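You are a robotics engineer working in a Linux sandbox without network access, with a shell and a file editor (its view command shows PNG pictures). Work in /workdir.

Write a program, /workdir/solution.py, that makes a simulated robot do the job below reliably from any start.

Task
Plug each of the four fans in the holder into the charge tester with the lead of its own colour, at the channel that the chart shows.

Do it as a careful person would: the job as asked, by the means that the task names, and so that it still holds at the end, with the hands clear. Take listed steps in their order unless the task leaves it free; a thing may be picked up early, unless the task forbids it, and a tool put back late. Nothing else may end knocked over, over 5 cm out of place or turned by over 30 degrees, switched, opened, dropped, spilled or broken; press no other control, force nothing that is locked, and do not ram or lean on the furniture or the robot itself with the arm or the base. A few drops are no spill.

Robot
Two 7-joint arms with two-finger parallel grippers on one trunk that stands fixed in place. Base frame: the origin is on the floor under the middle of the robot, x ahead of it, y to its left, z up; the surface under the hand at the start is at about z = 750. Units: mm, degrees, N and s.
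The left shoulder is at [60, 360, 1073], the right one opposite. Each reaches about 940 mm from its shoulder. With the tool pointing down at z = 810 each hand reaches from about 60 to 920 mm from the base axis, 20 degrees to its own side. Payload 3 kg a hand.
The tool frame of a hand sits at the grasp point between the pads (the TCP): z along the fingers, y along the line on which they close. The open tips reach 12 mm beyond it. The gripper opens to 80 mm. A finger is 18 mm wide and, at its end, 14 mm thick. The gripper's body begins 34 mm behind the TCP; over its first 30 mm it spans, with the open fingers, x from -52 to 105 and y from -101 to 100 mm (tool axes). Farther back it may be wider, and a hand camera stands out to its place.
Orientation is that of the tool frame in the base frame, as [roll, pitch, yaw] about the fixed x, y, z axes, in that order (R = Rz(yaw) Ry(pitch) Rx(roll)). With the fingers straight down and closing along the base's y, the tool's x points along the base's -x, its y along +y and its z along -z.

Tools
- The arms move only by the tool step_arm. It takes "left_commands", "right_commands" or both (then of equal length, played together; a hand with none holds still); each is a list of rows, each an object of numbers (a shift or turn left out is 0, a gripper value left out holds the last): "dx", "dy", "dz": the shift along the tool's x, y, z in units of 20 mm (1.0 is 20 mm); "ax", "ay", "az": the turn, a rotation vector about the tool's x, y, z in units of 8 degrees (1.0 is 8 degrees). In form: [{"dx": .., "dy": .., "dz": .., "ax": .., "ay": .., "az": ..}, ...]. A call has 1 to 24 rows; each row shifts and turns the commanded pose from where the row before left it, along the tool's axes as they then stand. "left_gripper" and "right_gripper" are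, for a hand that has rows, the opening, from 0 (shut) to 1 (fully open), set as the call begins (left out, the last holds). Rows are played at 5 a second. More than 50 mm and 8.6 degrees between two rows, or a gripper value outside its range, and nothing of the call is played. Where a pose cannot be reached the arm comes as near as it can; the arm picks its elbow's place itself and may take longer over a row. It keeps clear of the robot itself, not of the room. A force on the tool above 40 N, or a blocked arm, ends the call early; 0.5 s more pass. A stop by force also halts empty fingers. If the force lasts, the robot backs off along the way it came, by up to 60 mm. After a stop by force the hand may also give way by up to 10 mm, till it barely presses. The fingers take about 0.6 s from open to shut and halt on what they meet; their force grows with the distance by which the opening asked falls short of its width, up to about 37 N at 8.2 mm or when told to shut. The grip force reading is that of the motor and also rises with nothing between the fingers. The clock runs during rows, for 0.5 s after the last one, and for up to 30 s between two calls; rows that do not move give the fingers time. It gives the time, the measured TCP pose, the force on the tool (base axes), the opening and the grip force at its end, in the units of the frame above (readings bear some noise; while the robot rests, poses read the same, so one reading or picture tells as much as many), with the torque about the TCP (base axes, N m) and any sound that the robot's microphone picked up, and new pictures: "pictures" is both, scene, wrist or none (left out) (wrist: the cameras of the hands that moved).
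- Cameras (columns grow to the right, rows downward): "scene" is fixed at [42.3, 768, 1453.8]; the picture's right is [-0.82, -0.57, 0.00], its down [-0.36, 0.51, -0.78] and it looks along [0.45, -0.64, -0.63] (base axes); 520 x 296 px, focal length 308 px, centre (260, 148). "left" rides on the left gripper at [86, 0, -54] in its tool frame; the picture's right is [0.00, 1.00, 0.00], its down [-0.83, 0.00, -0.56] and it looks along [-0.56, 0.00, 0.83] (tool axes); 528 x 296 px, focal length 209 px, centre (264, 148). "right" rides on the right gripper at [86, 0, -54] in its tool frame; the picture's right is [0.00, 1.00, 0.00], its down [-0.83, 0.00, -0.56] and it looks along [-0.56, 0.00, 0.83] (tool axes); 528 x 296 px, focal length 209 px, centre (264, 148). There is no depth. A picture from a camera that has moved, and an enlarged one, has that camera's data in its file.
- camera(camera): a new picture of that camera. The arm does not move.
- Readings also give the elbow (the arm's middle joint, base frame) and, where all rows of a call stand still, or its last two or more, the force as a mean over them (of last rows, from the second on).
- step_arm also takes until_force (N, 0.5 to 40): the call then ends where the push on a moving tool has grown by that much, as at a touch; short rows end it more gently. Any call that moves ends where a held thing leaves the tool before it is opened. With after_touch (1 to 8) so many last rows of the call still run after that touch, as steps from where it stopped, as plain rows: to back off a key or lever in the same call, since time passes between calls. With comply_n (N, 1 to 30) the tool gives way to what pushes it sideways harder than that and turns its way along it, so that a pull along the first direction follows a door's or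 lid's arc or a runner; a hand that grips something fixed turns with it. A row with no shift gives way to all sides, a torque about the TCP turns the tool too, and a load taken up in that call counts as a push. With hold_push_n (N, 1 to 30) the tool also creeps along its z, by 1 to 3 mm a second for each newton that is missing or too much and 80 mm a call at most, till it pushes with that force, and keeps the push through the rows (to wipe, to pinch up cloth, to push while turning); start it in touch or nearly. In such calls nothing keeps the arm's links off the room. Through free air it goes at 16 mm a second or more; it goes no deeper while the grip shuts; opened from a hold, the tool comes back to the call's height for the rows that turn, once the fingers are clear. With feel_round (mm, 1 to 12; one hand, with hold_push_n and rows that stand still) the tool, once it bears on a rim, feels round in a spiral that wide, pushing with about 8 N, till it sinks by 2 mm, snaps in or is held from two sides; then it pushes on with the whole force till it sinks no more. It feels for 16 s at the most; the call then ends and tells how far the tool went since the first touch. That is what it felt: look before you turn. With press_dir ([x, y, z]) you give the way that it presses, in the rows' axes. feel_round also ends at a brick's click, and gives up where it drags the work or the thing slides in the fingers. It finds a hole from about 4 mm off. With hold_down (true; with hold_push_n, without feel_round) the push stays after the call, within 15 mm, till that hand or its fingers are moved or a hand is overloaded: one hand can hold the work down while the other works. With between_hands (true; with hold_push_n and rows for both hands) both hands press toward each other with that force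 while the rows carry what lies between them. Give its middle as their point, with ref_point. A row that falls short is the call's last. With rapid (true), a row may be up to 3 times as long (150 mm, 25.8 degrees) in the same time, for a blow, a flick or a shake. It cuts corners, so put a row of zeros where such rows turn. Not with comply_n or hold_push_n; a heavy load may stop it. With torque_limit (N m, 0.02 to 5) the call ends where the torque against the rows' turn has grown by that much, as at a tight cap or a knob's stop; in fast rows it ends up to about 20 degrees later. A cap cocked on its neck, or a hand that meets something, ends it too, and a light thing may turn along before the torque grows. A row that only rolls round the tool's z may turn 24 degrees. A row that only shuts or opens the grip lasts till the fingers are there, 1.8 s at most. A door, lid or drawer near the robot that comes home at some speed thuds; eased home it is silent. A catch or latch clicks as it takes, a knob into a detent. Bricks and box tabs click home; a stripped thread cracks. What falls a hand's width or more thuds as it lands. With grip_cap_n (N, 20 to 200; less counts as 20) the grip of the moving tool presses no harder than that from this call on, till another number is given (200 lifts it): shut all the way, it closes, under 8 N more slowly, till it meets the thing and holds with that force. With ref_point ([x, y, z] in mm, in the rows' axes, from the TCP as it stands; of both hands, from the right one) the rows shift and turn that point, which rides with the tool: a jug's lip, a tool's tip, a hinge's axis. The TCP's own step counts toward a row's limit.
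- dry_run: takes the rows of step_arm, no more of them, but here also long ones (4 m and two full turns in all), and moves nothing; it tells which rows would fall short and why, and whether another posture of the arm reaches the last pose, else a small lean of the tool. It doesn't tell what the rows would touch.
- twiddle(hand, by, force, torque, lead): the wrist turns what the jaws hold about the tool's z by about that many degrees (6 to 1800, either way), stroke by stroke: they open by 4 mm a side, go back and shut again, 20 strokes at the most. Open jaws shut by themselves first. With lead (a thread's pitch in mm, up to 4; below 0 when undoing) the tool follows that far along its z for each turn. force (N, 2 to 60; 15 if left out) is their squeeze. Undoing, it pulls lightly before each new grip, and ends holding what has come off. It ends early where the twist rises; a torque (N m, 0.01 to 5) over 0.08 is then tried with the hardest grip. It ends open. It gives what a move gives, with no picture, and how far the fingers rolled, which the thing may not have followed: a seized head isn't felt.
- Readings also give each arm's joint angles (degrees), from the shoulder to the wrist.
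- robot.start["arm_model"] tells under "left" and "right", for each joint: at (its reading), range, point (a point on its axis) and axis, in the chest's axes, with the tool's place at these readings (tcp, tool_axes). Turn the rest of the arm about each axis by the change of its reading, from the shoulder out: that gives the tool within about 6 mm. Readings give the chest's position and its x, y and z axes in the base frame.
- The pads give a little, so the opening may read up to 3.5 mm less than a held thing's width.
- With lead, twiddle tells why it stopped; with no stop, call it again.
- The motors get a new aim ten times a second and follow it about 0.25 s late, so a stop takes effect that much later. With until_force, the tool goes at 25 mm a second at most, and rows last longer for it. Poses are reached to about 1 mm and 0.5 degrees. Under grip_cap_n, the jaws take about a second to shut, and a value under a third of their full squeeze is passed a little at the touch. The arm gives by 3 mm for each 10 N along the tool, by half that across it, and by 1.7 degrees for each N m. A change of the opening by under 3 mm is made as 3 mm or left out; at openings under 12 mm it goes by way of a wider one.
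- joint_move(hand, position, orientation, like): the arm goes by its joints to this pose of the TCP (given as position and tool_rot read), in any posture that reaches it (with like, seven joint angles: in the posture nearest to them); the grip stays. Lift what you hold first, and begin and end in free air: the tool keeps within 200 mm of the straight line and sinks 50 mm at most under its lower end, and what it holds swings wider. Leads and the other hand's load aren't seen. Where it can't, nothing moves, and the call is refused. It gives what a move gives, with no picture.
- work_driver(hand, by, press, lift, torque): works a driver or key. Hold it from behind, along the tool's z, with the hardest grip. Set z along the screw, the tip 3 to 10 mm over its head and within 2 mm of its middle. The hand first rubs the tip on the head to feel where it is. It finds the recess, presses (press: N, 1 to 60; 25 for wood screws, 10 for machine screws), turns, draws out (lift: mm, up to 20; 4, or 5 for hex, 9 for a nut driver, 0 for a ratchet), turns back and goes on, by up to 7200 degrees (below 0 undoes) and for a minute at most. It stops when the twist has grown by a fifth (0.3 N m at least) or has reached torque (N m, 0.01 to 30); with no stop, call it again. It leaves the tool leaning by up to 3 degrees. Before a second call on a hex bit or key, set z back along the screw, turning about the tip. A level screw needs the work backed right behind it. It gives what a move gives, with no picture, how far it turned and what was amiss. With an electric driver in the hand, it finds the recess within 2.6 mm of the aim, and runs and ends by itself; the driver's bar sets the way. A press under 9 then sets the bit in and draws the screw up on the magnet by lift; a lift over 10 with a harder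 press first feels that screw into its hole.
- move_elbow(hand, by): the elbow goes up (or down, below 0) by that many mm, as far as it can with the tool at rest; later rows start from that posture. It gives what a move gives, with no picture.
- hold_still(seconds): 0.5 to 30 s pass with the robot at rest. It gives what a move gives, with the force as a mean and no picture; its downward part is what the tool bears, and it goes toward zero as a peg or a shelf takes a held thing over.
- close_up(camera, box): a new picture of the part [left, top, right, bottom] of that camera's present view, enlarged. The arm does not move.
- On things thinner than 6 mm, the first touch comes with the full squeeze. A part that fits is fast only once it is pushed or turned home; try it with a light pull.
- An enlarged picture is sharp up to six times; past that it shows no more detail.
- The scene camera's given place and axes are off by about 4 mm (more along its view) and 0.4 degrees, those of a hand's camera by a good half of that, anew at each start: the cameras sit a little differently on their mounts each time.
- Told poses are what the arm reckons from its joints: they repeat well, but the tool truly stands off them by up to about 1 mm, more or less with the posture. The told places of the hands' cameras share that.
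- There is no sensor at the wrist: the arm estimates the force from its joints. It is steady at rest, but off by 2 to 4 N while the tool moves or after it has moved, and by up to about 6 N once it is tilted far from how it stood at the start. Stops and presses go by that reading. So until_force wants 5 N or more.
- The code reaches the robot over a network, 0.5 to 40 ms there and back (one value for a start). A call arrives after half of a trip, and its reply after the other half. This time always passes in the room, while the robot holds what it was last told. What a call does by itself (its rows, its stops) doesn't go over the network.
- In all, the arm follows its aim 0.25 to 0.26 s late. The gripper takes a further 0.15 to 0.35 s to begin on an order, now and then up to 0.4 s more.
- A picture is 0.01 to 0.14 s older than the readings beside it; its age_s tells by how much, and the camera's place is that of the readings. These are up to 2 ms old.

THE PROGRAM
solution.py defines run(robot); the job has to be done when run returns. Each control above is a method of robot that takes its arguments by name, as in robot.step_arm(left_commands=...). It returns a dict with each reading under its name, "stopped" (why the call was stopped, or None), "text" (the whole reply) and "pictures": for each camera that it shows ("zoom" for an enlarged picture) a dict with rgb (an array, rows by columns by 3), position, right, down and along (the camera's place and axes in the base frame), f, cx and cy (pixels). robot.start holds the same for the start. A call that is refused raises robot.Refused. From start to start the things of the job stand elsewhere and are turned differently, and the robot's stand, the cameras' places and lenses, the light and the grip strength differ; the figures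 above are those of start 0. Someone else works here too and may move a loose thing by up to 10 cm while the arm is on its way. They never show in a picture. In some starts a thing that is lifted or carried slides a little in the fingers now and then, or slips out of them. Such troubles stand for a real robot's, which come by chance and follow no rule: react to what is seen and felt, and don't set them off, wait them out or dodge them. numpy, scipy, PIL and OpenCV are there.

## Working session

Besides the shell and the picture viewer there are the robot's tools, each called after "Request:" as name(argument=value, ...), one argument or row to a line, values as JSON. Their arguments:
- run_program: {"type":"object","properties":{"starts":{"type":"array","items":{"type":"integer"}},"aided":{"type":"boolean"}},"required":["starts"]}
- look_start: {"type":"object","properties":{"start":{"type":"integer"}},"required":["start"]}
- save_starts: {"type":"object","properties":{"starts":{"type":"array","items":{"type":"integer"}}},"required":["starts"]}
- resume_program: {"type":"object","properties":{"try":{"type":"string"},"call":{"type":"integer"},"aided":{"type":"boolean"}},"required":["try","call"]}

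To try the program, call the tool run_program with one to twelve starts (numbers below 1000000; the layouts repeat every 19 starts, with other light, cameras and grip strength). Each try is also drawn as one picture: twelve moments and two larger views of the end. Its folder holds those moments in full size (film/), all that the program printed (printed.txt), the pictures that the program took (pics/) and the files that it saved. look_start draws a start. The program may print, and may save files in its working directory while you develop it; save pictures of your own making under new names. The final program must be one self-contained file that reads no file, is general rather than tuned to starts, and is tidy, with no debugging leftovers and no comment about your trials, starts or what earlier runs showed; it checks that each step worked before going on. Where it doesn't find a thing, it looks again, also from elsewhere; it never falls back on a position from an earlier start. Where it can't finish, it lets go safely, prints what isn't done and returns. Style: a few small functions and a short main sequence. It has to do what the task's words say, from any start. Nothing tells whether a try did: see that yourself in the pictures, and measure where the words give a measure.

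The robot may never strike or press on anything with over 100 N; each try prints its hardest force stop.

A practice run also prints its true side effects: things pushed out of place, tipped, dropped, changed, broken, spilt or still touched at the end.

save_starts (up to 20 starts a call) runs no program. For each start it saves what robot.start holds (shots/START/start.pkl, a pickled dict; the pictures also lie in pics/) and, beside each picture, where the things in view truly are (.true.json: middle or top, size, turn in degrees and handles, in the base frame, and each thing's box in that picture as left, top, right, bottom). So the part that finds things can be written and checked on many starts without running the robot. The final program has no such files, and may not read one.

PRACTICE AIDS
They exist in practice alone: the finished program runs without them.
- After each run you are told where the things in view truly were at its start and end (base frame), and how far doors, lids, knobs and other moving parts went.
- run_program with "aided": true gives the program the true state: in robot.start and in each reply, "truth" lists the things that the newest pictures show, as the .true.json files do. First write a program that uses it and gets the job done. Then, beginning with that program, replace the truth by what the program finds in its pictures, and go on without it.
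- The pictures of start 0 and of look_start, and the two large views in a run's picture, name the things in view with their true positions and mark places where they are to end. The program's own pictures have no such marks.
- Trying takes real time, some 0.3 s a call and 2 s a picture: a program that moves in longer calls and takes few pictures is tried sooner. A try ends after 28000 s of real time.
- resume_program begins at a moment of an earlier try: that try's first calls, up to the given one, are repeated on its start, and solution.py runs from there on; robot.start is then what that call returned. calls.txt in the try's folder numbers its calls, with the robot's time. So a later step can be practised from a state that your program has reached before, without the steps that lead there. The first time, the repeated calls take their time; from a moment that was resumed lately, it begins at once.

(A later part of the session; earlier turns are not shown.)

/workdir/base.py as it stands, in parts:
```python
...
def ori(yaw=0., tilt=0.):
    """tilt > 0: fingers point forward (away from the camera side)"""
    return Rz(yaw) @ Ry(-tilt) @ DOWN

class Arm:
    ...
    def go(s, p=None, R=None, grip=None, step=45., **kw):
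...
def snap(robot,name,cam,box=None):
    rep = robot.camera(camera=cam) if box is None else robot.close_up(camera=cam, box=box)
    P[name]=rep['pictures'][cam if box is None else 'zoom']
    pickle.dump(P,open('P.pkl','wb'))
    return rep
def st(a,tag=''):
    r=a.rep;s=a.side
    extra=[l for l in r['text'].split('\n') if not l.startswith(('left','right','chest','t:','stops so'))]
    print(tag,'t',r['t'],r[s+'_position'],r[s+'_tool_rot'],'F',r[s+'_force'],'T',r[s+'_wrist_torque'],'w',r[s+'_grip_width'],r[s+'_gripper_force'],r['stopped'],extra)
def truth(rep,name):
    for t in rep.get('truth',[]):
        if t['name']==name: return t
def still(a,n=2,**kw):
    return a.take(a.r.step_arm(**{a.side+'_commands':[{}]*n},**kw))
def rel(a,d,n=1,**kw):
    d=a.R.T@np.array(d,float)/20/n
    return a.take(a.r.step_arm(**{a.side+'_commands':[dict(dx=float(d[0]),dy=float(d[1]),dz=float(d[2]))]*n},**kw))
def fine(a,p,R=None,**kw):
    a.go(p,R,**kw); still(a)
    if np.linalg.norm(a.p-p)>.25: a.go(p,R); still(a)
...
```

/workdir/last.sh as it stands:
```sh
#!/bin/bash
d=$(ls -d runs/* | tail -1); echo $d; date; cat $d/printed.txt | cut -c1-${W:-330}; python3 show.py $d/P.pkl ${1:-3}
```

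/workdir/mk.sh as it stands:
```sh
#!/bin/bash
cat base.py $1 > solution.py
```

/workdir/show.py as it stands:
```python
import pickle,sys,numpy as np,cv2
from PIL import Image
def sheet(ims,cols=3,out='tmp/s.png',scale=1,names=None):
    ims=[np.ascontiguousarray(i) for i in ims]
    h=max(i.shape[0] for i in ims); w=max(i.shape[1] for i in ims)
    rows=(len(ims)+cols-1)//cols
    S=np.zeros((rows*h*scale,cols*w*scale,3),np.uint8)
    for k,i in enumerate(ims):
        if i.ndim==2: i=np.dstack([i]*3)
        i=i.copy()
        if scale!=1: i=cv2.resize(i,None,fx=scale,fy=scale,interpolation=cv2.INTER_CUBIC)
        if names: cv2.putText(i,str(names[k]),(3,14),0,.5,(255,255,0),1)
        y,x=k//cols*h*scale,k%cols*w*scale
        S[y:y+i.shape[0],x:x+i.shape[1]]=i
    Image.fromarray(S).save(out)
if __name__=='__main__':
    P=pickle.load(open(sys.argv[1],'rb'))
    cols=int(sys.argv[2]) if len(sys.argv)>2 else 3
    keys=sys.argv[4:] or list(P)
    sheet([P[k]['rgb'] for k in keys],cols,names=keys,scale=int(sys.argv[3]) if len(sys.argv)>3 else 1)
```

Request:
run_program(
  starts=[1,2,3,4,7,10,12,13],
  aided=true,
)

```text
start 1: the program ran to its end; ended at 8 s after 15 calls; force stops 0; side effects: none; picture: runs/010_start1/film.png
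truly, at the start (base frame, mm): white lead middle [454.0, 154.0, 752.0]; small white plug middle [504.0, 411.0, 754.0], turned -11.0 degrees; wide white plug middle [403.0, -106.0, 754.0], turned 170.0 degrees; pink lead middle [324.0, 8.0, 754.0]; small pink plug middle [309.0, 271.0, 754.0], turned 3.0 degrees; wide pink plug middle [336.0, -258.0, 754.0], turned 178.0 degrees; purple lead middle [452.0, 55.0, 753.0]; small purple plug middle [484.0, 314.0, 754.0], turned -5.0 degrees; wide purple plug middle [421.0, -208.0, 754.0], turned 173.0 degrees; black lead middle [328.0, 12.0, 752.0]; small black plug middle [350.0, 274.0, 754.0], turned -6.0 degrees; wide black plug middle [300.0, -254.0, 754.0], turned 175.0 degrees; white test fan middle [598.0, 340.0, 804.0], turned -180.0 degrees; pink test fan middle [598.0, 264.0, 804.0], turned -180.0 degrees; purple test fan middle [598.0, 188.0, 804.0], turned -180.0 degrees; black test fan middle [598.0, 112.0, 804.0], turned -180.0 degrees
truly, at the end (base frame, mm): white lead middle [454.0, 154.0, 752.0]; small white plug middle [504.0, 411.0, 754.0], turned -11.0 degrees; wide white plug middle [403.0, -106.0, 754.0], turned 170.0 degrees; pink lead middle [324.0, 8.0, 754.0]; wide pink plug middle [336.0, -258.0, 754.0], turned 178.0 degrees; purple lead middle [452.0, 55.0, 753.0]; small purple plug middle [484.0, 314.0, 754.0], turned -5.0 degrees; wide purple plug middle [421.0, -208.0, 754.0], turned 173.0 degrees; black lead middle [328.0, 12.0, 752.0]; wide black plug middle [300.0, -254.0, 754.0], turned 175.0 degrees; purple test fan middle [598.0, 188.0, 804.0], turned -180.0 degrees; pink test fan middle [598.0, 264.0, 804.0], turned -180.0 degrees; black test fan middle [598.0, 112.0, 804.0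], turned -180.0 degrees; white test fan middle [598.0, 340.0, 804.0], turned -180.0 degrees; red tape gun middle [459.0, 574.0, 779.0], turned 10.0 degrees; wiring chart middle [810.0, 31.0, 883.0], turned -93.0 degrees
 t 2.0 [450.3, 290.3, 1080.1] [180.0, 0.0, -179.9] F [-1.1, -1.0, 1.8] T [0.26, -0.4, 0.04] w 80.0 0.1 None []
 t 2.0 [450.0, -100.2, 1079.7] [-179.9, 0.0, 180.0] F [-1.6, -2.5, -1.0] T [0.33, -0.09, 0.08] w 80.0 0.0 None []
 t 3.6 [439.6, 280.0, 1000.0] [179.9, -21.9, 180.0] F [-0.5, -0.5, 0.4] T [0.31, -0.05, 0.13] w 0.0 17.1 None []
 t 3.6 [440.1, -149.8, 1000.2] [-180.0, -22.0, -179.8] F [-1.4, -0.5, -0.1] T [0.12, -0.06, 0.18] w 0.0 15.2 None []
 t 6.9 [450.0, 225.8, 900.1] [-179.9, 14.6, 179.9] F [-0.6, 0.3, -0.4] T [0.02, -0.21, 0.07] w 80.0 0.1 None []
 t 6.9 [450.8, -99.8, 900.2] [179.9, 14.8, 179.8] F [-1.5, -2.5, 0.4] T [0.25, -0.19, 0.1] w 80.0 0.1 None []

start 2: the program ran to its end; ended at 8 s after 15 calls; force stops 0; side effects: none; picture: runs/010_start2/film.png
truly, at the start (base frame, mm): white lead middle [511.0, 38.0, 752.0]; small white plug middle [508.0, 302.0, 754.0], turned 1.0 degrees; wide white plug middle [513.0, -230.0, 754.0], turned -179.0 degrees; pink lead middle [452.0, 118.0, 752.0]; small pink plug middle [500.0, 378.0, 754.0], turned -10.0 degrees; wide pink plug middle [403.0, -145.0, 754.0], turned 170.0 degrees; purple lead middle [558.0, 102.0, 752.0]; small purple plug middle [563.0, 366.0, 754.0], turned -1.0 degrees; wide purple plug middle [551.0, -165.0, 754.0], turned 179.0 degrees; black lead middle [451.0, 90.0, 753.0]; small black plug middle [429.0, 350.0, 754.0], turned 5.0 degrees; wide black plug middle [481.0, -174.0, 754.0], turned -174.0 degrees; pink test fan middle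 [698.0, 264.0, 804.0], turned -180.0 degrees; white test fan middle [698.0, 340.0, 804.0], turned -180.0 degrees; purple test fan middle [698.0, 188.0, 804.0], turned -180.0 degrees; black test fan middle [698.0, 112.0, 804.0], turned -180.0 degrees
truly, at the end (base frame, mm): white lead middle [511.0, 38.0, 752.0]; small white plug middle [508.0, 302.0, 754.0], turned 1.0 degrees; wide white plug middle [513.0, -230.0, 754.0], turned -179.0 degrees; pink lead middle [452.0, 118.0, 752.0]; small pink plug middle [500.0, 378.0, 754.0], turned -10.0 degrees; wide pink plug middle [403.0, -145.0, 754.0], turned 170.0 degrees; purple lead middle [558.0, 102.0, 752.0]; small purple plug middle [563.0, 366.0, 754.0], turned -1.0 degrees; wide purple plug middle [551.0, -165.0, 754.0], turned 179.0 degrees; black lead middle [451.0, 90.0, 753.0]; small black plug middle [429.0, 350.0, 754.0], turned 5.0 degrees; wide black plug middle [481.0, -174.0, 754.0], turned -174.0 degrees; pink test fan middle [698.0, 264.0, 804.0], turned -180.0 degrees; purple test fan middle [698.0, 188.0, 804.0], turned -180.0 degrees; white test fan middle [698.0, 340.0, 804.0], turned -180.0 degrees; black test fan middle [698.0, 112.0, 804.0], turned -180.0 degrees
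 t 1.7 [450.6, 289.8, 1080.0] [180.0, 0.0, 180.0] F [0.0, 0.7, 0.1] T [-0.23, -0.12, 0.02] w 80.0 0.0 None []
 t 1.7 [449.5, -100.5, 1080.3] [-180.0, 0.0, 180.0] F [0.2, 0.2, 0.3] T [0.1, -0.05, -0.01] w 80.0 0.1 None []
 t 3.4 [539.1, 279.6, 999.7] [-179.9, -21.9, 179.9] F [1.5, 0.3, -0.1] T [-0.13, 0.2, -0.02] w 0.0 22.1 None []
 t 3.4 [540.2, -150.0, 999.3] [179.9, -22.2, -179.8] F [0.6, 0.2, 0.6] T [0.18, -0.03, 0.11] w 0.0 22.4 None []
 t 6.7 [550.5, 226.3, 900.3] [179.8, 14.7, 180.0] F [0.3, 0.6, -1.4] T [-0.19, -0.03, -0.02] w 80.0 0.1 None []
 t 6.7 [550.1, -99.8, 900.4] [-179.9, 15.1, 179.8] F [1.2, 0.3, 0.5] T [-0.05, -0.03, 0.11] w 79.7 0.0 None []

start 3: the program ran to its end; ended at 8 s after 15 calls; force stops 0; side effects: none; picture: runs/010_start3/film.png
truly, at the start (base frame, mm): white lead middle [423.0, 52.0, 752.0]; small white plug middle [431.0, 311.0, 754.0], turned 12.0 degrees; wide white plug middle [384.0, -213.0, 754.0], turned 171.0 degrees; pink lead middle [479.0, 185.0, 752.0]; small pink plug middle [440.0, 444.0, 754.0], turned 8.0 degrees; wide pink plug middle [523.0, -75.0, 754.0], turned -166.0 degrees; purple lead middle [472.0, 131.0, 754.0]; small purple plug middle [470.0, 390.0, 754.0], turned -3.0 degrees; wide purple plug middle [499.0, -130.0, 754.0], turned -168.0 degrees; black lead middle [377.0, 130.0, 752.0]; small black plug middle [404.0, 393.0, 754.0], turned -6.0 degrees; wide black plug middle [348.0, -136.0, 754.0], turned 174.0 degrees; pink test fan middle [648.0, 314.0, 804.0], turned -180.0 degrees; white test fan middle [648.0, 390.0, 804.0], turned -180.0 degrees; purple test fan middle [648.0, 238.0, 804.0], turned -180.0 degrees; black test fan middle [648.0, 162.0, 804.0],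 turned -180.0 degrees
truly, at the end (base frame, mm): white lead middle [423.0, 52.0, 752.0]; wide white plug middle [384.0, -213.0, 754.0], turned 171.0 degrees; pink lead middle [479.0, 185.0, 752.0]; wide pink plug middle [523.0, -75.0, 754.0], turned -166.0 degrees; purple lead middle [472.0, 131.0, 754.0]; small purple plug middle [470.0, 390.0, 754.0], turned -3.0 degrees; wide purple plug middle [499.0, -130.0, 754.0], turned -168.0 degrees; black lead middle [377.0, 130.0, 752.0]; wide black plug middle [348.0, -136.0, 754.0], turned 174.0 degrees; pink test fan middle [648.0, 314.0, 804.0], turned -180.0 degrees; purple test fan middle [648.0, 238.0, 804.0], turned -180.0 degrees; white test fan middle [648.0, 390.0, 804.0], turned -180.0 degrees; black test fan middle [648.0, 162.0, 804.0], turned -180.0 degrees; red tape gun middle [509.0, 624.0, 779.0], turned 10.0 degrees; wiring chart middle [869.0, 110.0, 883.0], turned -90.0 degrees
 t 1.4 [450.2, 290.2, 1079.9] [180.0, 0.0, 180.0] F [0.5, -1.5, 0.3] T [0.19, 0.18, 0.02] w 80.1 0.0 None []
 t 1.4 [450.0, -100.4, 1079.8] [-179.9, -0.1, -180.0] F [-0.8, 0.1, -1.4] T [0.09, -0.07, 0.01] w 80.1 0.0 None []
 t 3.0 [489.9, 329.9, 999.7] [179.8, -22.0, 179.8] F [0.8, -3.9, -1.8] T [0.26, 0.09, -0.04] w 0.0 27.8 None []
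 t 3.0 [490.0, -99.7, 1000.1] [180.0, -21.9, -179.8] F [0.2, -1.6, -1.2] T [0.11, -0.05, -0.07] w 0.0 28.6 None []
 t 6.4 [500.1, 276.3, 900.8] [-180.0, 14.9, -179.6] F [0.1, -0.3, -0.3] T [-0.02, -0.05, 0.07] w 80.1 0.0 None []
 t 6.4 [499.8, -49.7, 899.8] [179.9, 14.9, 179.9] F [-1.3, -1.1, -0.8] T [0.18, -0.22, -0.06] w 79.8 0.0 None []

start 4: the program ran to its end; ended at 8 s after 15 calls; force stops 0; side effects: none; picture: runs/010_start4/film.png
truly, at the start (base frame, mm): white lead middle [464.0, 54.0, 752.0]; small white plug middle [428.0, 311.0, 754.0], turned 3.0 degrees; wide white plug middle [509.0, -206.0, 754.0], turned -170.0 degrees; pink lead middle [270.0, 121.0, 752.0]; small pink plug middle [284.0, 380.0, 754.0], turned 2.0 degrees; wide pink plug middle [264.0, -144.0, 754.0], turned 178.0 degrees; purple lead middle [444.0, 127.0, 753.0]; small purple plug middle [444.0, 384.0, 754.0], turned 7.0 degrees; wide purple plug middle [455.0, -135.0, 754.0], turned -177.0 degrees; black lead middle [274.0, 52.0, 753.0]; small black plug middle [263.0, 308.0, 754.0], turned -2.0 degrees; wide black plug middle [293.0, -207.0, 754.0], turned -178.0 degrees; pink test fan middle [598.0, 314.0, 804.0], turned -180.0 degrees; white test fan middle [598.0, 390.0, 804.0], turned -180.0 degrees; purple test fan middle [598.0, 238.0, 804.0], turned -180.0 degrees; black test fan middle [598.0, 162.0, 804.0], turned -180.0 degrees
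truly, at the end (base frame, mm): white lead middle [464.0, 54.0, 752.0]; small white plug middle [428.0, 311.0, 754.0], turned 3.0 degrees; wide white plug middle [509.0, -206.0, 754.0], turned -170.0 degrees; pink lead middle [270.0, 121.0, 752.0]; small pink plug middle [284.0, 380.0, 754.0], turned 2.0 degrees; wide pink plug middle [264.0, -144.0, 754.0], turned 178.0 degrees; purple lead middle [444.0, 127.0, 753.0]; small purple plug middle [444.0, 384.0, 754.0], turned 7.0 degrees; wide purple plug middle [455.0, -135.0, 754.0], turned -177.0 degrees; black lead middle [274.0, 52.0, 753.0]; small black plug middle [263.0, 308.0, 754.0], turned -2.0 degrees; wide black plug middle [293.0, -207.0, 754.0], turned -178.0 degrees; pink test fan middle [598.0, 314.0, 804.0], turned -180.0 degrees; purple test fan middle [598.0, 238.0, 804.0], turned -180.0 degrees; white test fan middle [598.0, 390.0, 804.0], turned -180.0 degrees; black test fan middle [598.0, 162.0, 804.0], turned -180.0 degrees
 t 1.8 [450.3, 289.9, 1079.9] [180.0, 0.0, 180.0] F [0.5, 0.5, 0.5] T [-0.1, 0.11, 0.04] w 80.0 0.0 None []
 t 1.8 [449.7, -100.2, 1079.7] [-180.0, 0.0, 180.0] F [-0.3, -1.3, 1.3] T [0.21, 0.06, -0.07] w 80.0 0.1 None []
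 t 3.4 [440.1, 329.9, 1000.0] [-179.9, -21.9, 179.8] F [0.9, 0.8, -0.2] T [-0.03, 0.13, 0.06] w 0.0 17.6 None []
 t 3.4 [439.9, -99.7, 1000.1] [179.9, -21.7, -179.8] F [-1.6, -1.9, -1.9] T [0.29, -0.1, -0.08] w 0.0 28.0 None []
 t 6.8 [449.6, 276.4, 900.4] [-180.0, 14.9, -179.6] F [0.3, 0.5, -0.9] T [-0.12, 0.02, 0.09] w 79.8 0.1 None []
 t 6.8 [450.1, -50.6, 900.0] [-180.0, 14.8, 179.8] F [1.6, -1.2, -0.1] T [0.23, 0.26, -0.03] w 79.6 0.0 None []

start 7: the program ran to its end; ended at 8 s after 15 calls; force stops 0; side effects: none; picture: runs/010_start7/film.png
truly, at the start (base frame, mm): white lead middle [444.0, 71.0, 752.0]; small white plug middle [431.0, 332.0, 754.0], turned 2.0 degrees; wide white plug middle [456.0, -192.0, 754.0], turned -177.0 degrees; pink lead middle [325.0, 60.0, 752.0]; wide pink plug middle [376.0, -203.0, 754.0], turned -169.0 degrees; purple lead middle [436.0, 132.0, 753.0]; small purple plug middle [458.0, 393.0, 754.0], turned -2.0 degrees; wide purple plug middle [434.0, -131.0, 754.0], turned -170.0 degrees; black lead middle [360.0, 167.0, 752.0]; small black plug middle [367.0, 429.0, 754.0], turned -2.0 degrees; wide black plug middle [373.0, -97.0, 754.0], turned -167.0 degrees; pink test fan middle [598.0, 314.0, 804.0], turned -180.0 degrees; white test fan middle [598.0, 390.0, 804.0], turned -180.0 degrees; purple test fan middle [598.0, 238.0, 804.0], turned -180.0 degrees; black test fan middle [598.0, 162.0, 804.0], turned -180.0 degrees; wiring chart middle [811.0, 104.0, 883.0], turned -91.0 degrees
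truly, at the end (base frame, mm): white lead middle [444.0, 71.0, 752.0]; small white plug middle [431.0, 332.0, 754.0], turned 2.0 degrees; wide white plug middle [456.0, -192.0, 754.0], turned -177.0 degrees; pink lead middle [325.0, 60.0, 752.0]; wide pink plug middle [376.0, -203.0, 754.0], turned -169.0 degrees; purple lead middle [436.0, 132.0, 753.0]; small purple plug middle [458.0, 393.0, 754.0], turned -2.0 degrees; wide purple plug middle [434.0, -131.0, 754.0], turned -170.0 degrees; black lead middle [360.0, 167.0, 752.0]; wide black plug middle [373.0, -97.0, 754.0], turned -167.0 degrees; purple test fan middle [598.0, 238.0, 804.0], turned -180.0 degrees; pink test fan middle [598.0, 314.0, 804.0], turned -180.0 degrees; black test fan middle [598.0, 162.0, 804.0], turned -180.0 degrees; white test fan middle [598.0, 390.0, 804.0], turned -180.0 degrees; red tape gun middle [459.0, 624.0, 779.0], turned 10.0 degrees; wiring chart middle [811.0, 104.0, 883.0], turned -91.0 degrees
 t 1.8 [449.9, 289.9, 1080.1] [179.9, 0.0, -179.9] F [0.4, 0.3, 1.3] T [-0.04, 0.14, -0.09] w 80.0 0.1 None []
 t 1.8 [450.2, -100.8, 1080.0] [180.0, 0.0, 180.0] F [0.9, -1.3, 0.8] T [-0.07, 0.26, -0.14] w 80.0 0.0 None []
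 t 3.4 [439.9, 330.0, 999.8] [179.9, -22.0, -180.0] F [1.1, 0.3, 0.4] T [-0.08, 0.14, -0.31] w 0.0 28.4 None []
 t 3.4 [439.3, -99.2, 999.7] [-179.9, -22.0, -179.8] F [0.3, -1.1, -1.3] T [-0.01, 0.31, 0.06] w 0.0 18.6 None []
 t 6.9 [450.1, 275.9, 900.3] [-179.7, 15.0, -179.8] F [0.4, -2.3, 2.6] T [0.33, 0.17, -0.05] w 79.6 0.1 None []
 t 6.9 [450.6, -49.9, 900.5] [179.9, 15.1, 179.8] F [0.3, -0.4, 0.6] T [-0.3, 0.14, -0.11] w 79.6 0.1 None []

start 10: the program ran to its end; ended at 8 s after 15 calls; force stops 0; side effects: none; picture: runs/010_start10/film.png
truly, at the start (base frame, mm): white lead middle [444.0, 71.0, 752.0]; small white plug middle [485.0, 327.0, 754.0], turned -9.0 degrees; wide white plug middle [423.0, -191.0, 754.0], turned 173.0 degrees; pink lead middle [327.0, 4.0, 752.0]; wide pink plug middle [334.0, -263.0, 754.0], turned -178.0 degrees; purple lead middle [446.0, -3.0, 754.0]; small purple plug middle [467.0, 256.0, 754.0], turned -8.0 degrees; wide purple plug middle [445.0, -267.0, 754.0], turned 179.0 degrees; black lead middle [452.0, 56.0, 756.0]; small black plug middle [444.0, 315.0, 754.0], turned -1.0 degrees; wide black plug middle [484.0, -207.0, 754.0], turned -175.0 degrees; pink test fan middle [598.0, 214.0, 804.0], turned -180.0 degrees; purple test fan middle [598.0, 138.0, 804.0], turned -180.0 degrees; white test fan middle [598.0, 290.0, 804.0], turned -180.0 degrees; black test fan middle [598.0, 62.0, 804.0], turned -180.0 degrees; red tape gun middle [459.0, 524.0, 779.0], turned 10.0 degrees
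truly, at the end (base frame, mm): white lead middle [444.0, 71.0, 752.0]; small white plug middle [485.0, 327.0, 754.0], turned -9.0 degrees; wide white plug middle [423.0, -191.0, 754.0], turned 173.0 degrees; pink lead middle [327.0, 4.0, 752.0]; wide pink plug middle [334.0, -263.0, 754.0], turned -178.0 degrees; purple lead middle [446.0, -3.0, 754.0]; small purple plug middle [467.0, 256.0, 754.0], turned -8.0 degrees; wide purple plug middle [445.0, -267.0, 754.0], turned 179.0 degrees; black lead middle [452.0, 56.0, 756.0]; small black plug middle [444.0, 315.0, 754.0], turned -1.0 degrees; wide black plug middle [484.0, -207.0, 754.0], turned -175.0 degrees; pink test fan middle [598.0, 214.0, 804.0], turned -180.0 degrees; purple test fan middle [598.0, 138.0, 804.0], turned -180.0 degrees; white test fan middle [598.0, 290.0, 804.0], turned -180.0 degrees; black test fan middle [598.0, 62.0, 804.0], turned -180.0 degrees; red tape gun middle [459.0, 524.0, 779.0], turned 10.0 degrees
 t 1.6 [449.7, 290.0, 1080.2] [-180.0, 0.0, 180.0] F [1.1, 0.0, -1.9] T [0.1, -0.15, -0.02] w 80.0 0.0 None []
 t 1.6 [449.2, -100.7, 1079.6] [180.0, 0.0, -180.0] F [-0.7, -1.6, 0.2] T [0.13, -0.17, 0.1] w 80.0 0.1 None []
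 t 3.2 [440.1, 229.1, 999.9] [-179.9, -22.0, -179.9] F [-0.2, 0.7, 0.9] T [-0.19, 0.15, -0.14] w 0.0 16.8 None []
 t 3.2 [440.9, -199.8, 1000.4] [-179.8, -22.1, 179.9] F [-0.1, -0.5, 0.5] T [0.23, 0.02, -0.04] w 0.0 13.0 None []
 t 6.5 [450.0, 176.0, 900.0] [179.9, 15.0, 179.9] F [1.9, -0.3, -1.8] T [-0.16, 0.27, -0.06] w 80.0 0.0 None []
 t 6.5 [450.2, -149.6, 900.6] [179.8, 15.1, 179.9] F [-0.9, -0.9, 0.2] T [0.06, -0.08, 0.12] w 79.7 0.1 None []

start 12: the program ran to its end; ended at 8 s after 15 calls; force stops 0; side effects: none; picture: runs/010_start12/film.png
truly, at the start (base frame, mm): white lead middle [469.0, 156.0, 752.0]; small white plug middle [504.0, 416.0, 754.0], turned -9.0 degrees; wide white plug middle [427.0, -105.0, 754.0], turned 176.0 degrees; pink lead middle [366.0, 33.0, 752.0]; small pink plug middle [321.0, 292.0, 754.0], turned 10.0 degrees; wide pink plug middle [409.0, -230.0, 754.0], turned -171.0 degrees; purple lead middle [448.0, 28.0, 752.0]; small purple plug middle [435.0, 291.0, 754.0], turned 3.0 degrees; wide purple plug middle [469.0, -238.0, 754.0], turned -176.0 degrees; black lead middle [403.0, 139.0, 752.0]; small black plug middle [428.0, 401.0, 754.0], turned -5.0 degrees; wide black plug middle [348.0, -120.0, 754.0], turned 160.0 degrees; pink test fan middle [598.0, 264.0, 804.0], turned -180.0 degrees; purple test fan middle [598.0, 188.0, 804.0], turned -180.0 degrees; white test fan middle [598.0, 340.0, 804.0], turned -180.0 degrees; black test fan middle [598.0, 112.0, 804.0], turned -180.0 degrees
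truly, at the end (base frame, mm): white lead middle [469.0, 156.0, 752.0]; small white plug middle [504.0, 416.0, 754.0], turned -9.0 degrees; wide white plug middle [427.0, -105.0, 754.0], turned 176.0 degrees; pink lead middle [366.0, 33.0, 752.0]; small pink plug middle [321.0, 292.0, 754.0], turned 10.0 degrees; wide pink plug middle [409.0, -230.0, 754.0], turned -171.0 degrees; purple lead middle [448.0, 28.0, 752.0]; small purple plug middle [435.0, 291.0, 754.0], turned 3.0 degrees; wide purple plug middle [469.0, -238.0, 754.0], turned -176.0 degrees; black lead middle [403.0, 139.0, 752.0]; small black plug middle [428.0, 401.0, 754.0], turned -5.0 degrees; wide black plug middle [348.0, -120.0, 754.0], turned 160.0 degrees; purple test fan middle [598.0, 188.0, 804.0], turned -180.0 degrees; pink test fan middle [598.0, 264.0, 804.0], turned -180.0 degrees; black test fan middle [598.0, 112.0, 804.0], turned -180.0 degrees; white test fan middle [598.0, 340.0, 804.0], turned -180.0 degrees
 t 2.2 [450.1, 289.9, 1079.7] [180.0, 0.0, -180.0] F [1.1, -1.3, 0.9] T [0.3, 0.15, 0.08] w 80.0 0.1 None []
 t 2.2 [449.7, -100.1, 1079.2] [-180.0, 0.0, -179.9] F [0.9, 1.4, 1.7] T [-0.19, 0.05, -0.1] w 80.0 0.1 None []
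 t 3.8 [440.2, 279.5, 1000.3] [179.8, -22.0, -179.9] F [0.3, -1.5, 2.9] T [0.21, -0.02, 0.05] w 0.0 18.0 None []
 t 3.8 [439.8, -150.0, 1000.4] [-179.9, -22.1, 179.8] F [-1.6, 1.2, 1.5] T [-0.15, -0.18, -0.08] w 0.0 18.2 None []
 t 7.0 [449.6, 225.4, 899.8] [-180.0, 14.9, 179.8] F [0.7, -0.5, 1.8] T [0.09, 0.17, 0.04] w 80.0 0.1 None []
 t 7.0 [450.6, -100.2, 900.4] [180.0, 15.1, 180.0] F [0.1, 1.1, -0.1] T [-0.14, 0.0, 0.05] w 80.0 0.0 None []

start 13: the program ran to its end; ended at 8 s after 15 calls; force stops 0; side effects: none; picture: runs/010_start13/film.png
truly, at the start (base frame, mm): white lead middle [461.0, 52.0, 752.0]; wide white plug middle [455.0, -214.0, 754.0], turned 179.0 degrees; pink lead middle [359.0, -36.0, 752.0]; wide pink plug middle [348.0, -303.0, 754.0], turned 178.0 degrees; purple lead middle [517.0, 68.0, 753.0]; small purple plug middle [531.0, 330.0, 754.0], turned -4.0 degrees; wide purple plug middle [482.0, -195.0, 755.0], turned 164.0 degrees; black lead middle [468.0, -14.0, 752.0]; wide black plug middle [532.0, -269.0, 754.0], turned -169.0 degrees; white test fan middle [648.0, 290.0, 804.0], turned -180.0 degrees; pink test fan middle [648.0, 214.0, 804.0], turned -180.0 degrees; purple test fan middle [648.0, 138.0, 804.0], turned -180.0 degrees; black test fan middle [648.0, 62.0, 804.0], turned -180.0 degrees; red tape gun middle [509.0, 524.0, 779.0], turned 10.0 degrees; wiring chart middle [869.0, 10.0, 883.0], turned -90.0 degrees
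truly, at the end (base frame, mm): white lead middle [461.0, 52.0, 752.0]; small white plug middle [466.0, 315.0, 754.0], turned 1.0 degrees; wide white plug middle [455.0, -214.0, 754.0], turned 179.0 degrees; pink lead middle [359.0, -36.0, 752.0]; wide pink plug middle [348.0, -303.0, 754.0], turned 178.0 degrees; purple lead middle [517.0, 68.0, 753.0]; small purple plug middle [531.0, 330.0, 754.0], turned -4.0 degrees; wide purple plug middle [482.0, -195.0, 755.0], turned 164.0 degrees; black lead middle [468.0, -14.0, 752.0]; wide black plug middle [532.0, -269.0, 754.0], turned -169.0 degrees; pink test fan middle [648.0, 214.0, 804.0], turned -180.0 degrees; purple test fan middle [648.0, 138.0, 804.0], turned -180.0 degrees; white test fan middle [648.0, 290.0, 804.0], turned -180.0 degrees; black test fan middle [648.0, 62.0, 804.0], turned -180.0 degrees; red tape gun middle [509.0, 524.0, 779.0], turned 10.0 degrees; wiring chart middle [869.0, 10.0, 883.0], turned -90.0 degrees
 t 1.8 [449.8, 290.4, 1079.7] [180.0, 0.1, -180.0] F [-2.7, 1.3, 0.2] T [-0.04, -0.2, 0.04] w 80.0 0.0 None []
 t 1.8 [450.5, -100.3, 1079.7] [-180.0, -0.1, 180.0] F [0.4, 1.6, -0.7] T [-0.08, -0.01, 0.0] w 80.0 0.1 None []
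 t 3.4 [490.0, 229.3, 999.9] [-179.8, -22.2, 180.0] F [0.0, 0.1, 0.9] T [0.09, 0.11, 0.23] w 0.0 23.1 None []
 t 3.4 [490.2, -200.5, 1000.5] [179.7, -21.9, -179.9] F [1.6, 1.3, -0.3] T [-0.01, 0.1, 0.22] w 0.0 22.9 None []
 t 6.8 [500.8, 176.6, 900.0] [-180.0, 14.9, -179.9] F [-1.7, 0.6, 1.4] T [0.05, -0.06, 0.01] w 80.0 0.1 None []
 t 6.8 [499.3, -150.0, 900.1] [-179.7, 14.9, 179.9] F [0.4, 1.6, 0.8] T [-0.12, 0.11, -0.04] w 79.8 0.1 None []
```

```bash
cd /workdir; python3 show.py runs/010_start10/P.pkl 3; cp tmp/s.png tmp/s1.png; python3 -c "
from show import *
ims=[];n=[]
for s in (1,2,3,4,7,10,12,13):
    P=pickle.load(open(f'runs/010_start{s}/P.pkl','rb'))
    ims+=[P['R2z']['rgb'],P['L2z']['rgb']];n+=[s,s]
sheet(ims,4,names=n)
"
```

```text
(no output)
```

View /workdir/tmp/s1.png

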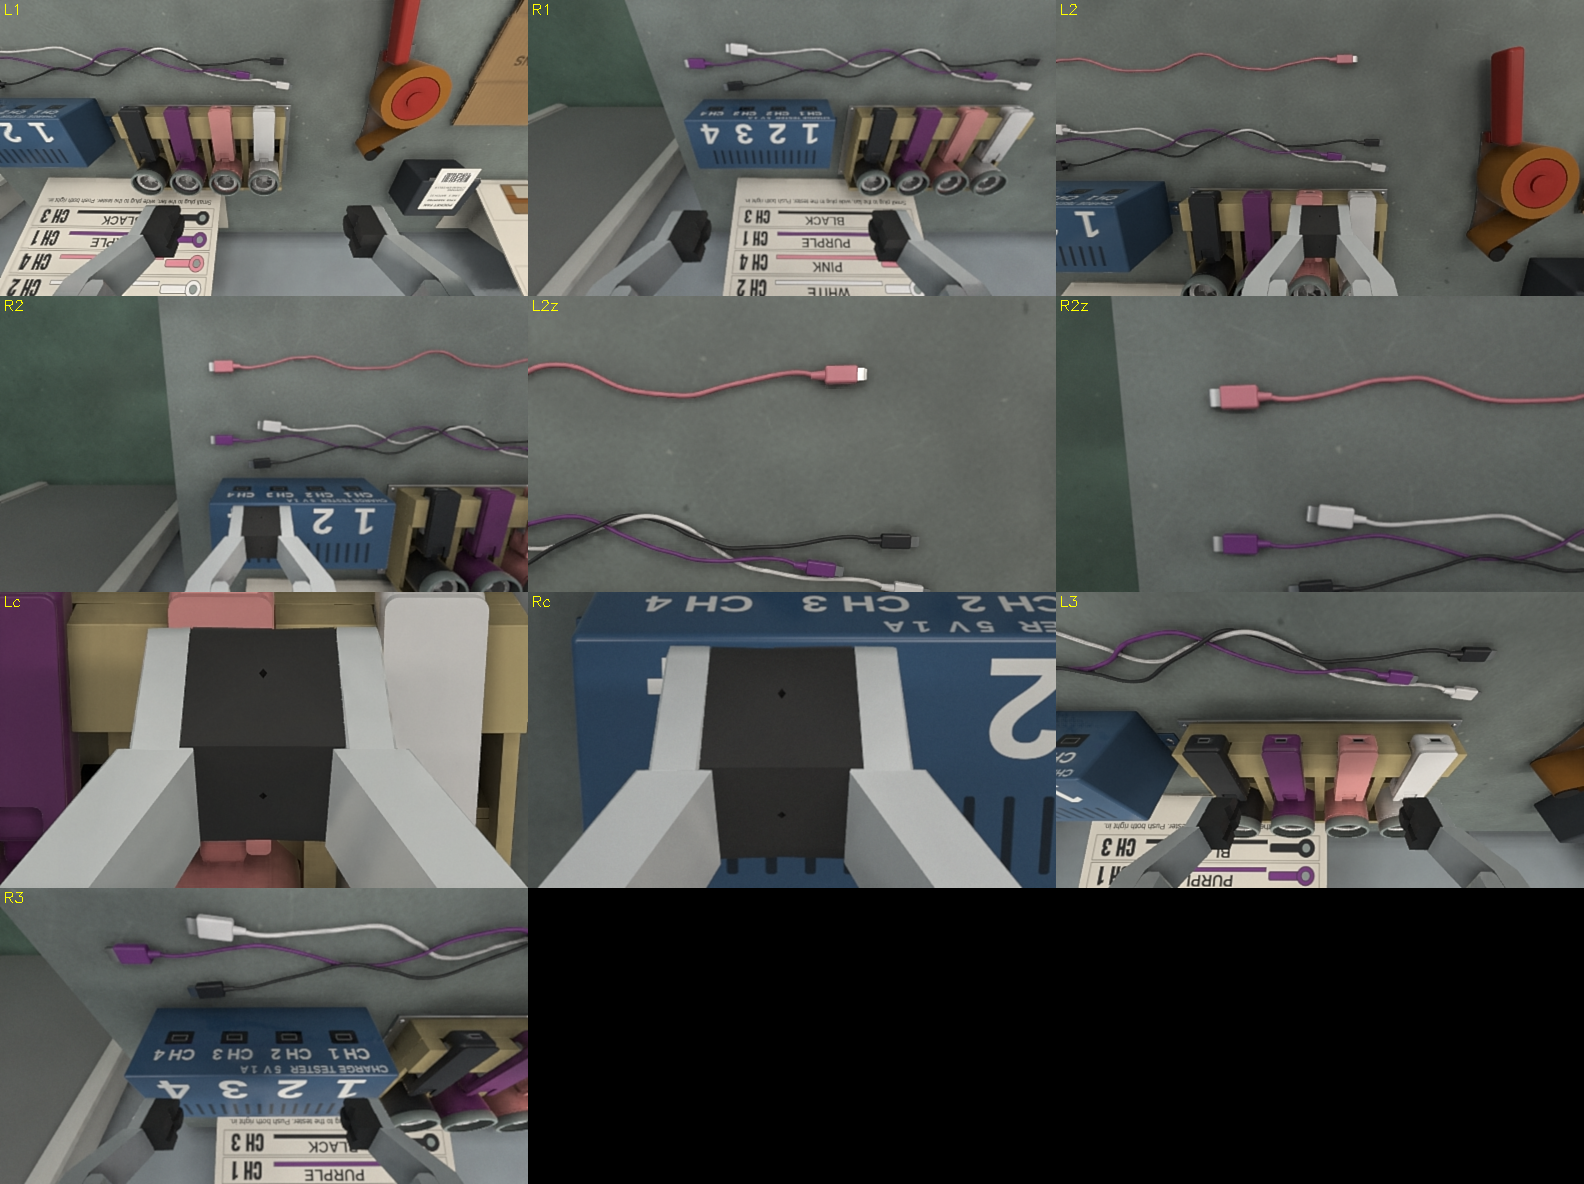

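View /workdir/tmp/s.png

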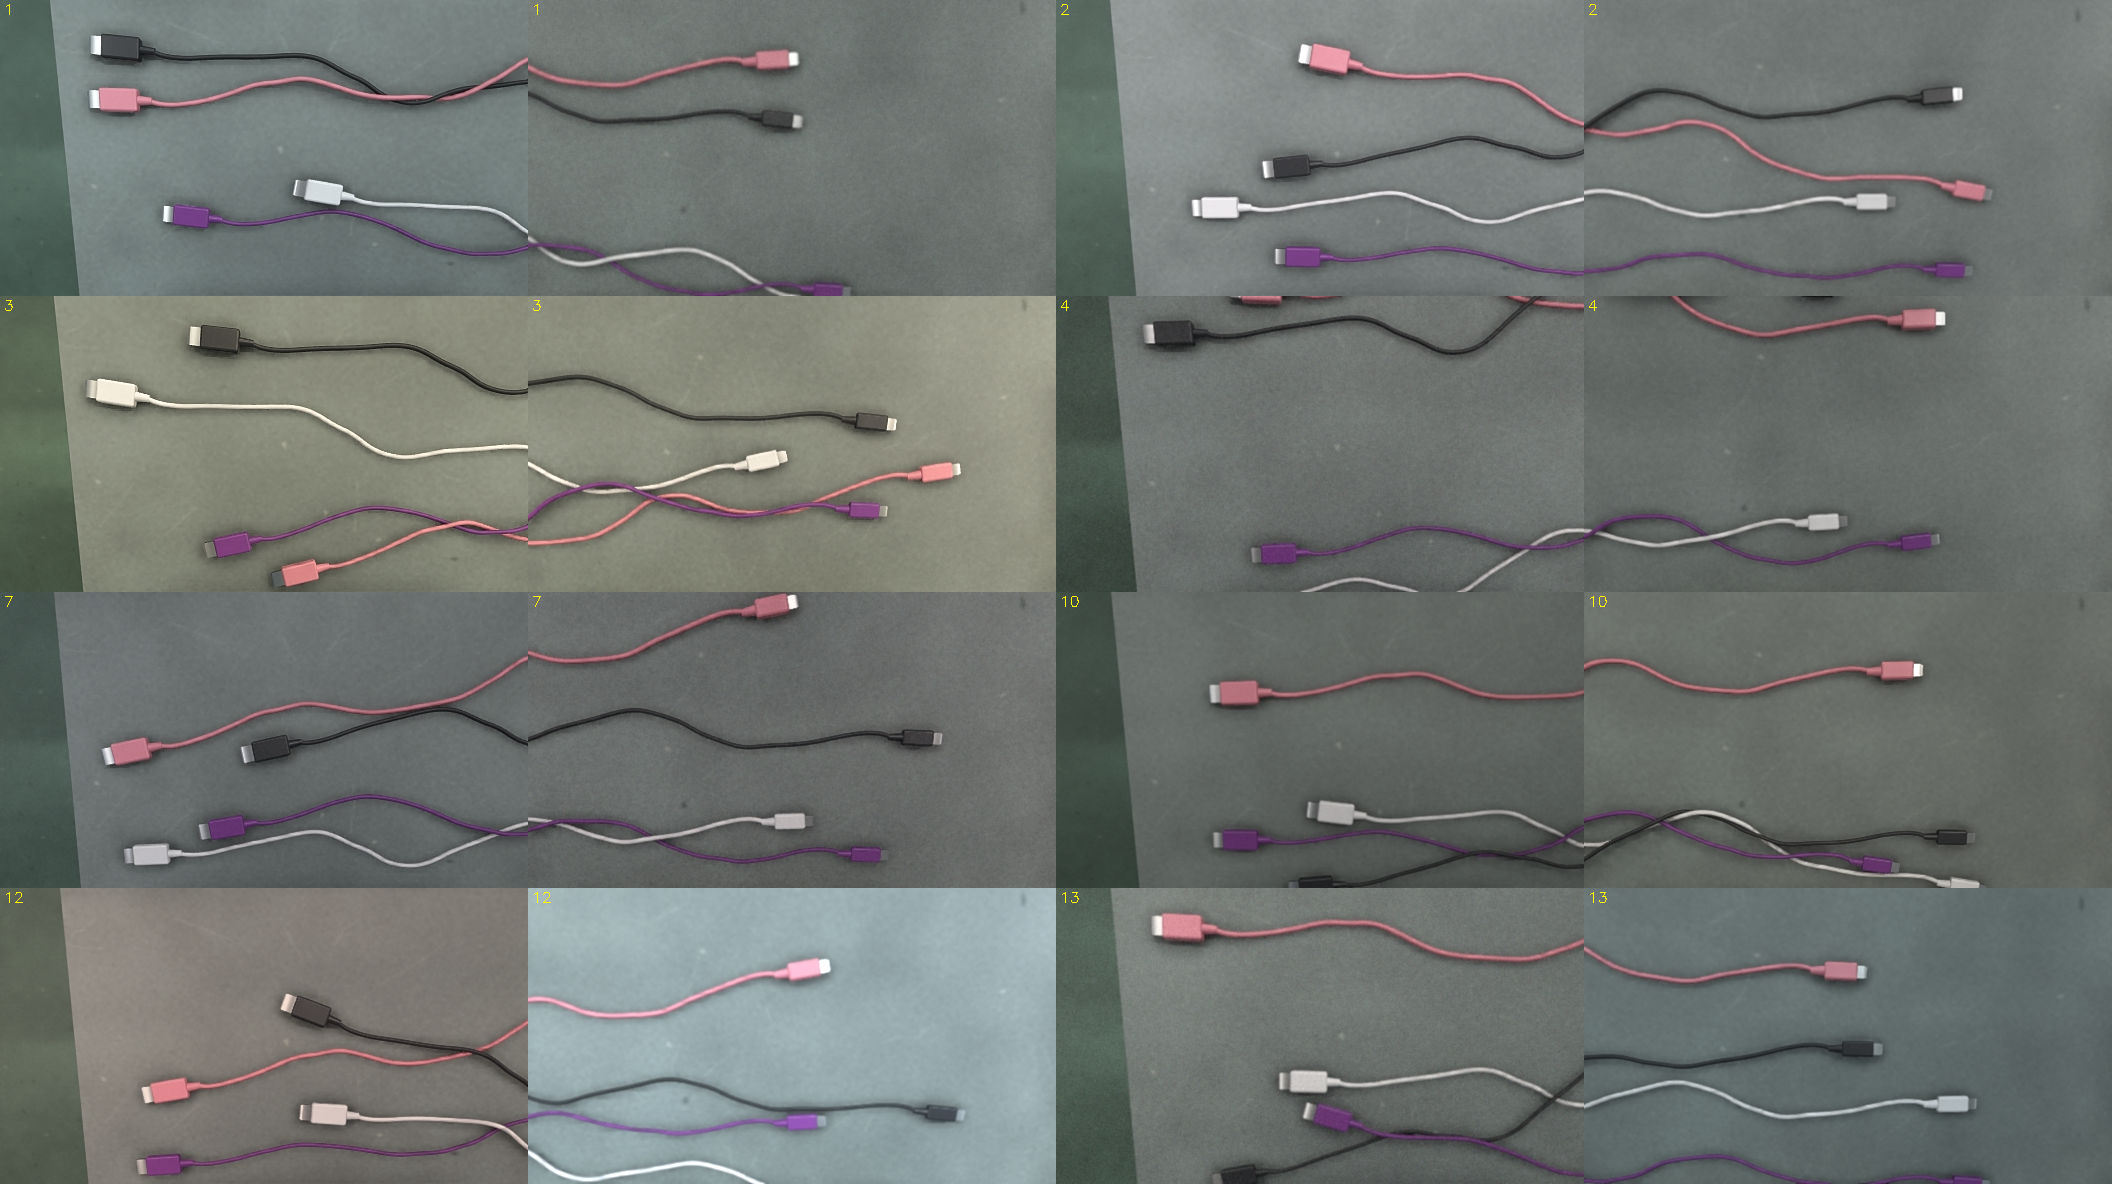

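```bash
cd /workdir; cat > e7.py <<'E'
def run(robot):
    L, R = Arm(robot,'left'), Arm(robot,'right')
    def pose(a,name):
        t=truth(snap(robot,f'p{len(P)}',a.side),name); print(t['name'],t['centre'],t['yaw'],t['tilt'],t['foot_top_z'])
        h=t['yaw']+90; u=np.array([np.cos(np.radians(h)),np.sin(np.radians(h)),0])
        return np.array(t['centre'])-u*(3 if 'small' in name else 4.5),h,u
    L.go([480,520,1000],ori(-45,10)); L.go([500,500,880],ori(-90,20)); still(L)
    snap(robot,'side','left'); snap(robot,'sidez','left',[132,60,396,208])
    L.go([480,480,1000],ori(-45,10)); L.go([440,374,900],ori(0,0))
    name='small purple plug'
    c,h,u=pose(L,name)
    O=ori(0,10)
    L.go([c[0]+17,c[1],900],O,grip=0.1)
    fine(L,np.array([c[0]+17,c[1]-3,768]),O)
    rel(L,[0,0,-6],8,until_force=5); st(L,'touch')
    rel(L,[0,0,1.5],1)
    pose(L,name)
    for k in range(3):
        rel(L,[-22,-3,0],4); pose(L,name)
    rel(L,[6,0,0]);rel(L,[0,0,100],3)
    L.go(R=ori(0,-20)); pose(L,name)
    # pinch
    name='wide purple plug'
    R.go([440,-157,900],ori(0,0),grip=.7)
    c,h,u=pose(R,name)
    O=ori(h+90,0)
    fine(R,np.array([c[0],c[1],772]),O)
    rel(R,[0,0,-9],10,until_force=5); st(R,'touch')
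    rel(R,[0,0,1],1); st(R)
    pose(R,name)
    still(R,6,right_gripper=0); st(R)
    pose(R,name)
    rel(R,[0,0,25],3); st(R)
    pose(R,name)
    rel(R,[-90,40,0],6); st(R)
    pose(R,name)
    rel(R,[0,0,-24],3); st(R)
    still(R,4,right_gripper=.8)
    rel(R,[0,0,100],3)
    R.go(R=ori(0,-20)); pose(R,name)
E
./mk.sh e7.py
```

```text
(no output)
```

Request:
run_program(
  starts=[0],
  aided=true,
)

```text
start 0: the program ran to its end; ended at 43 s after 46 calls; force stops 0; side effects: none; picture: runs/011_start0/film.png
truly, at the start (base frame, mm): white lead middle [447.0, 53.0, 753.0]; small white plug middle [405.0, 312.0, 754.0], turned 8.0 degrees; wide white plug middle [495.0, -208.0, 754.0], turned -170.0 degrees; pink lead middle [401.0, 237.0, 753.0]; small pink plug middle [394.0, 496.0, 754.0], turned -2.0 degrees; wide pink plug middle [391.0, -25.0, 755.0], turned 171.0 degrees; purple lead middle [449.0, 110.0, 752.0]; small purple plug middle [459.0, 374.0, 754.0], turned -2.0 degrees; wide purple plug middle [438.0, -157.0, 754.0], turned 178.0 degrees; black lead middle [381.0, 115.0, 752.0]; small black plug middle [372.0, 376.0, 754.0], turned 3.0 degrees; wide black plug middle [384.0, -150.0, 754.0], turned -178.0 degrees; white test fan middle [598.0, 390.0, 804.0], turned -180.0 degrees; pink test fan middle [598.0, 314.0, 804.0], turned -180.0 degrees; purple test fan middle [598.0, 238.0, 804.0], turned -180.0 degrees; black test fan middle [598.0, 162.0, 804.0], turned -180.0 degrees
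truly, at the end (base frame, mm): white lead middle [446.0, 53.0, 753.0]; small white plug middle [403.0, 311.0, 754.0], turned 9.0 degrees; wide white plug middle [495.0, -208.0, 754.0], turned -170.0 degrees; pink lead middle [397.0, 237.0, 753.0]; small pink plug middle [393.0, 497.0, 754.0], turned -9.0 degrees; wide pink plug middle [391.0, -26.0, 754.0], turned 171.0 degrees; purple lead middle [425.0, 125.0, 753.0]; small purple plug middle [396.0, 368.0, 754.0], turned 19.0 degrees; wide purple plug middle [344.0, -105.0, 754.0], turned 166.0 degrees; black lead middle [381.0, 115.0, 752.0]; small black plug middle [372.0, 377.0, 754.0], turned 3.0 degrees; wide black plug middle [384.0, -150.0, 754.0], turned -178.0 degrees; white test fan middle [598.0, 390.0, 804.0], turned -180.0 degrees; pink test fan middle [598.0, 314.0, 804.0], turned -180.0 degrees; purple test fan middle [598.0, 238.0, 804.0], turned -180.0 degrees; black test fan middle [598.0, 162.0, 804.0], turned -180.0 degrees
small purple plug [459.0, 374.0, 754.0] -2.0 90 [750.0, 757.0]
touch t 15.8 [475.8, 368.0, 763.8] [-179.9, 9.9, 180.0] F [-0.7, 0.6, 1.2] T [-0.11, -0.22, 0.05] w 8.2 0.1 stopped in row 8 (left hand): the force on the tool changed by as much as was asked; the commanded pose now lies on the row's line, as far along as the tool got ["stopped in row 8 (left hand): the force on the tool changed by as much as was asked; the commanded pose now lies on the row's line, as far along as the tool got"]
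small purple plug [459.0, 374.0, 754.0] -2.0 90 [750.0, 757.0]
small purple plug [440.0, 373.0, 754.0] 3.0 90 [750.0, 758.0]
small purple plug [416.0, 371.0, 754.0] 10.0 90 [750.0, 757.0]
small purple plug [395.0, 368.0, 754.0] 19.0 90 [750.0, 757.0]
small purple plug [395.0, 368.0, 754.0] 19.0 90 [750.0, 757.0]
wide purple plug [438.0, -157.0, 754.0] 178.0 90 [750.0, 759.0]
touch t 31.8 [438.4, -152.9, 764.7] [179.8, 0.2, 178.0] F [-0.6, 0.9, 1.8] T [-0.09, -0.08, 0.18] w 55.8 0.0 stopped in row 10 (right hand): the force on the tool changed by as much as was asked; the commanded pose now lies on the row's line, as far along as the tool got ["stopped in row 10 (right hand): the force on the tool changed by as much as was asked; the commanded pose now lies on the row's line, as far along as the tool got"]
 t 32.5 [438.4, -152.9, 765.2] [179.9, 0.2, 178.0] F [-0.5, 1.1, 1.1] T [-0.08, -0.1, 0.15] w 56.2 0.1 None []
wide purple plug [438.0, -157.0, 756.0] 178.0 96 [750.0, 762.0]
 t 34.6 [438.4, -152.8, 765.7] [-180.0, -0.1, 178.0] F [-0.7, 0.4, 0.7] T [-0.04, -0.16, 0.1] w 35.9 37.0 None []
wide purple plug [438.0, -152.0, 756.0] 177.0 94 [750.0, 762.0]
 t 35.8 [438.7, -152.6, 790.8] [-180.0, -0.1, 178.0] F [0.1, -0.1, -2.4] T [-0.06, -0.06, -0.14] w 35.9 36.7 None []
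wide purple plug [438.0, -152.0, 781.0] 177.0 94 [775.0, 787.0]
 t 37.6 [348.5, -113.0, 790.1] [-180.0, -0.1, 178.0] F [-0.9, 0.3, -1.2] T [0.09, -0.21, 0.03] w 35.9 37.1 None []
wide purple plug [347.0, -112.0, 780.0] 177.0 94 [774.0, 786.0]
 t 38.7 [348.6, -112.8, 766.0] [-180.0, -0.1, 178.0] F [-1.9, 0.5, 1.2] T [0.01, -0.27, 0.15] w 35.9 36.1 None []
wide purple plug [344.0, -105.0, 754.0] 166.0 90 [750.0, 759.0]
```

```bash
cd /workdir; W=10 ./last.sh 4 >/dev/null
```

```text
(no output)
```

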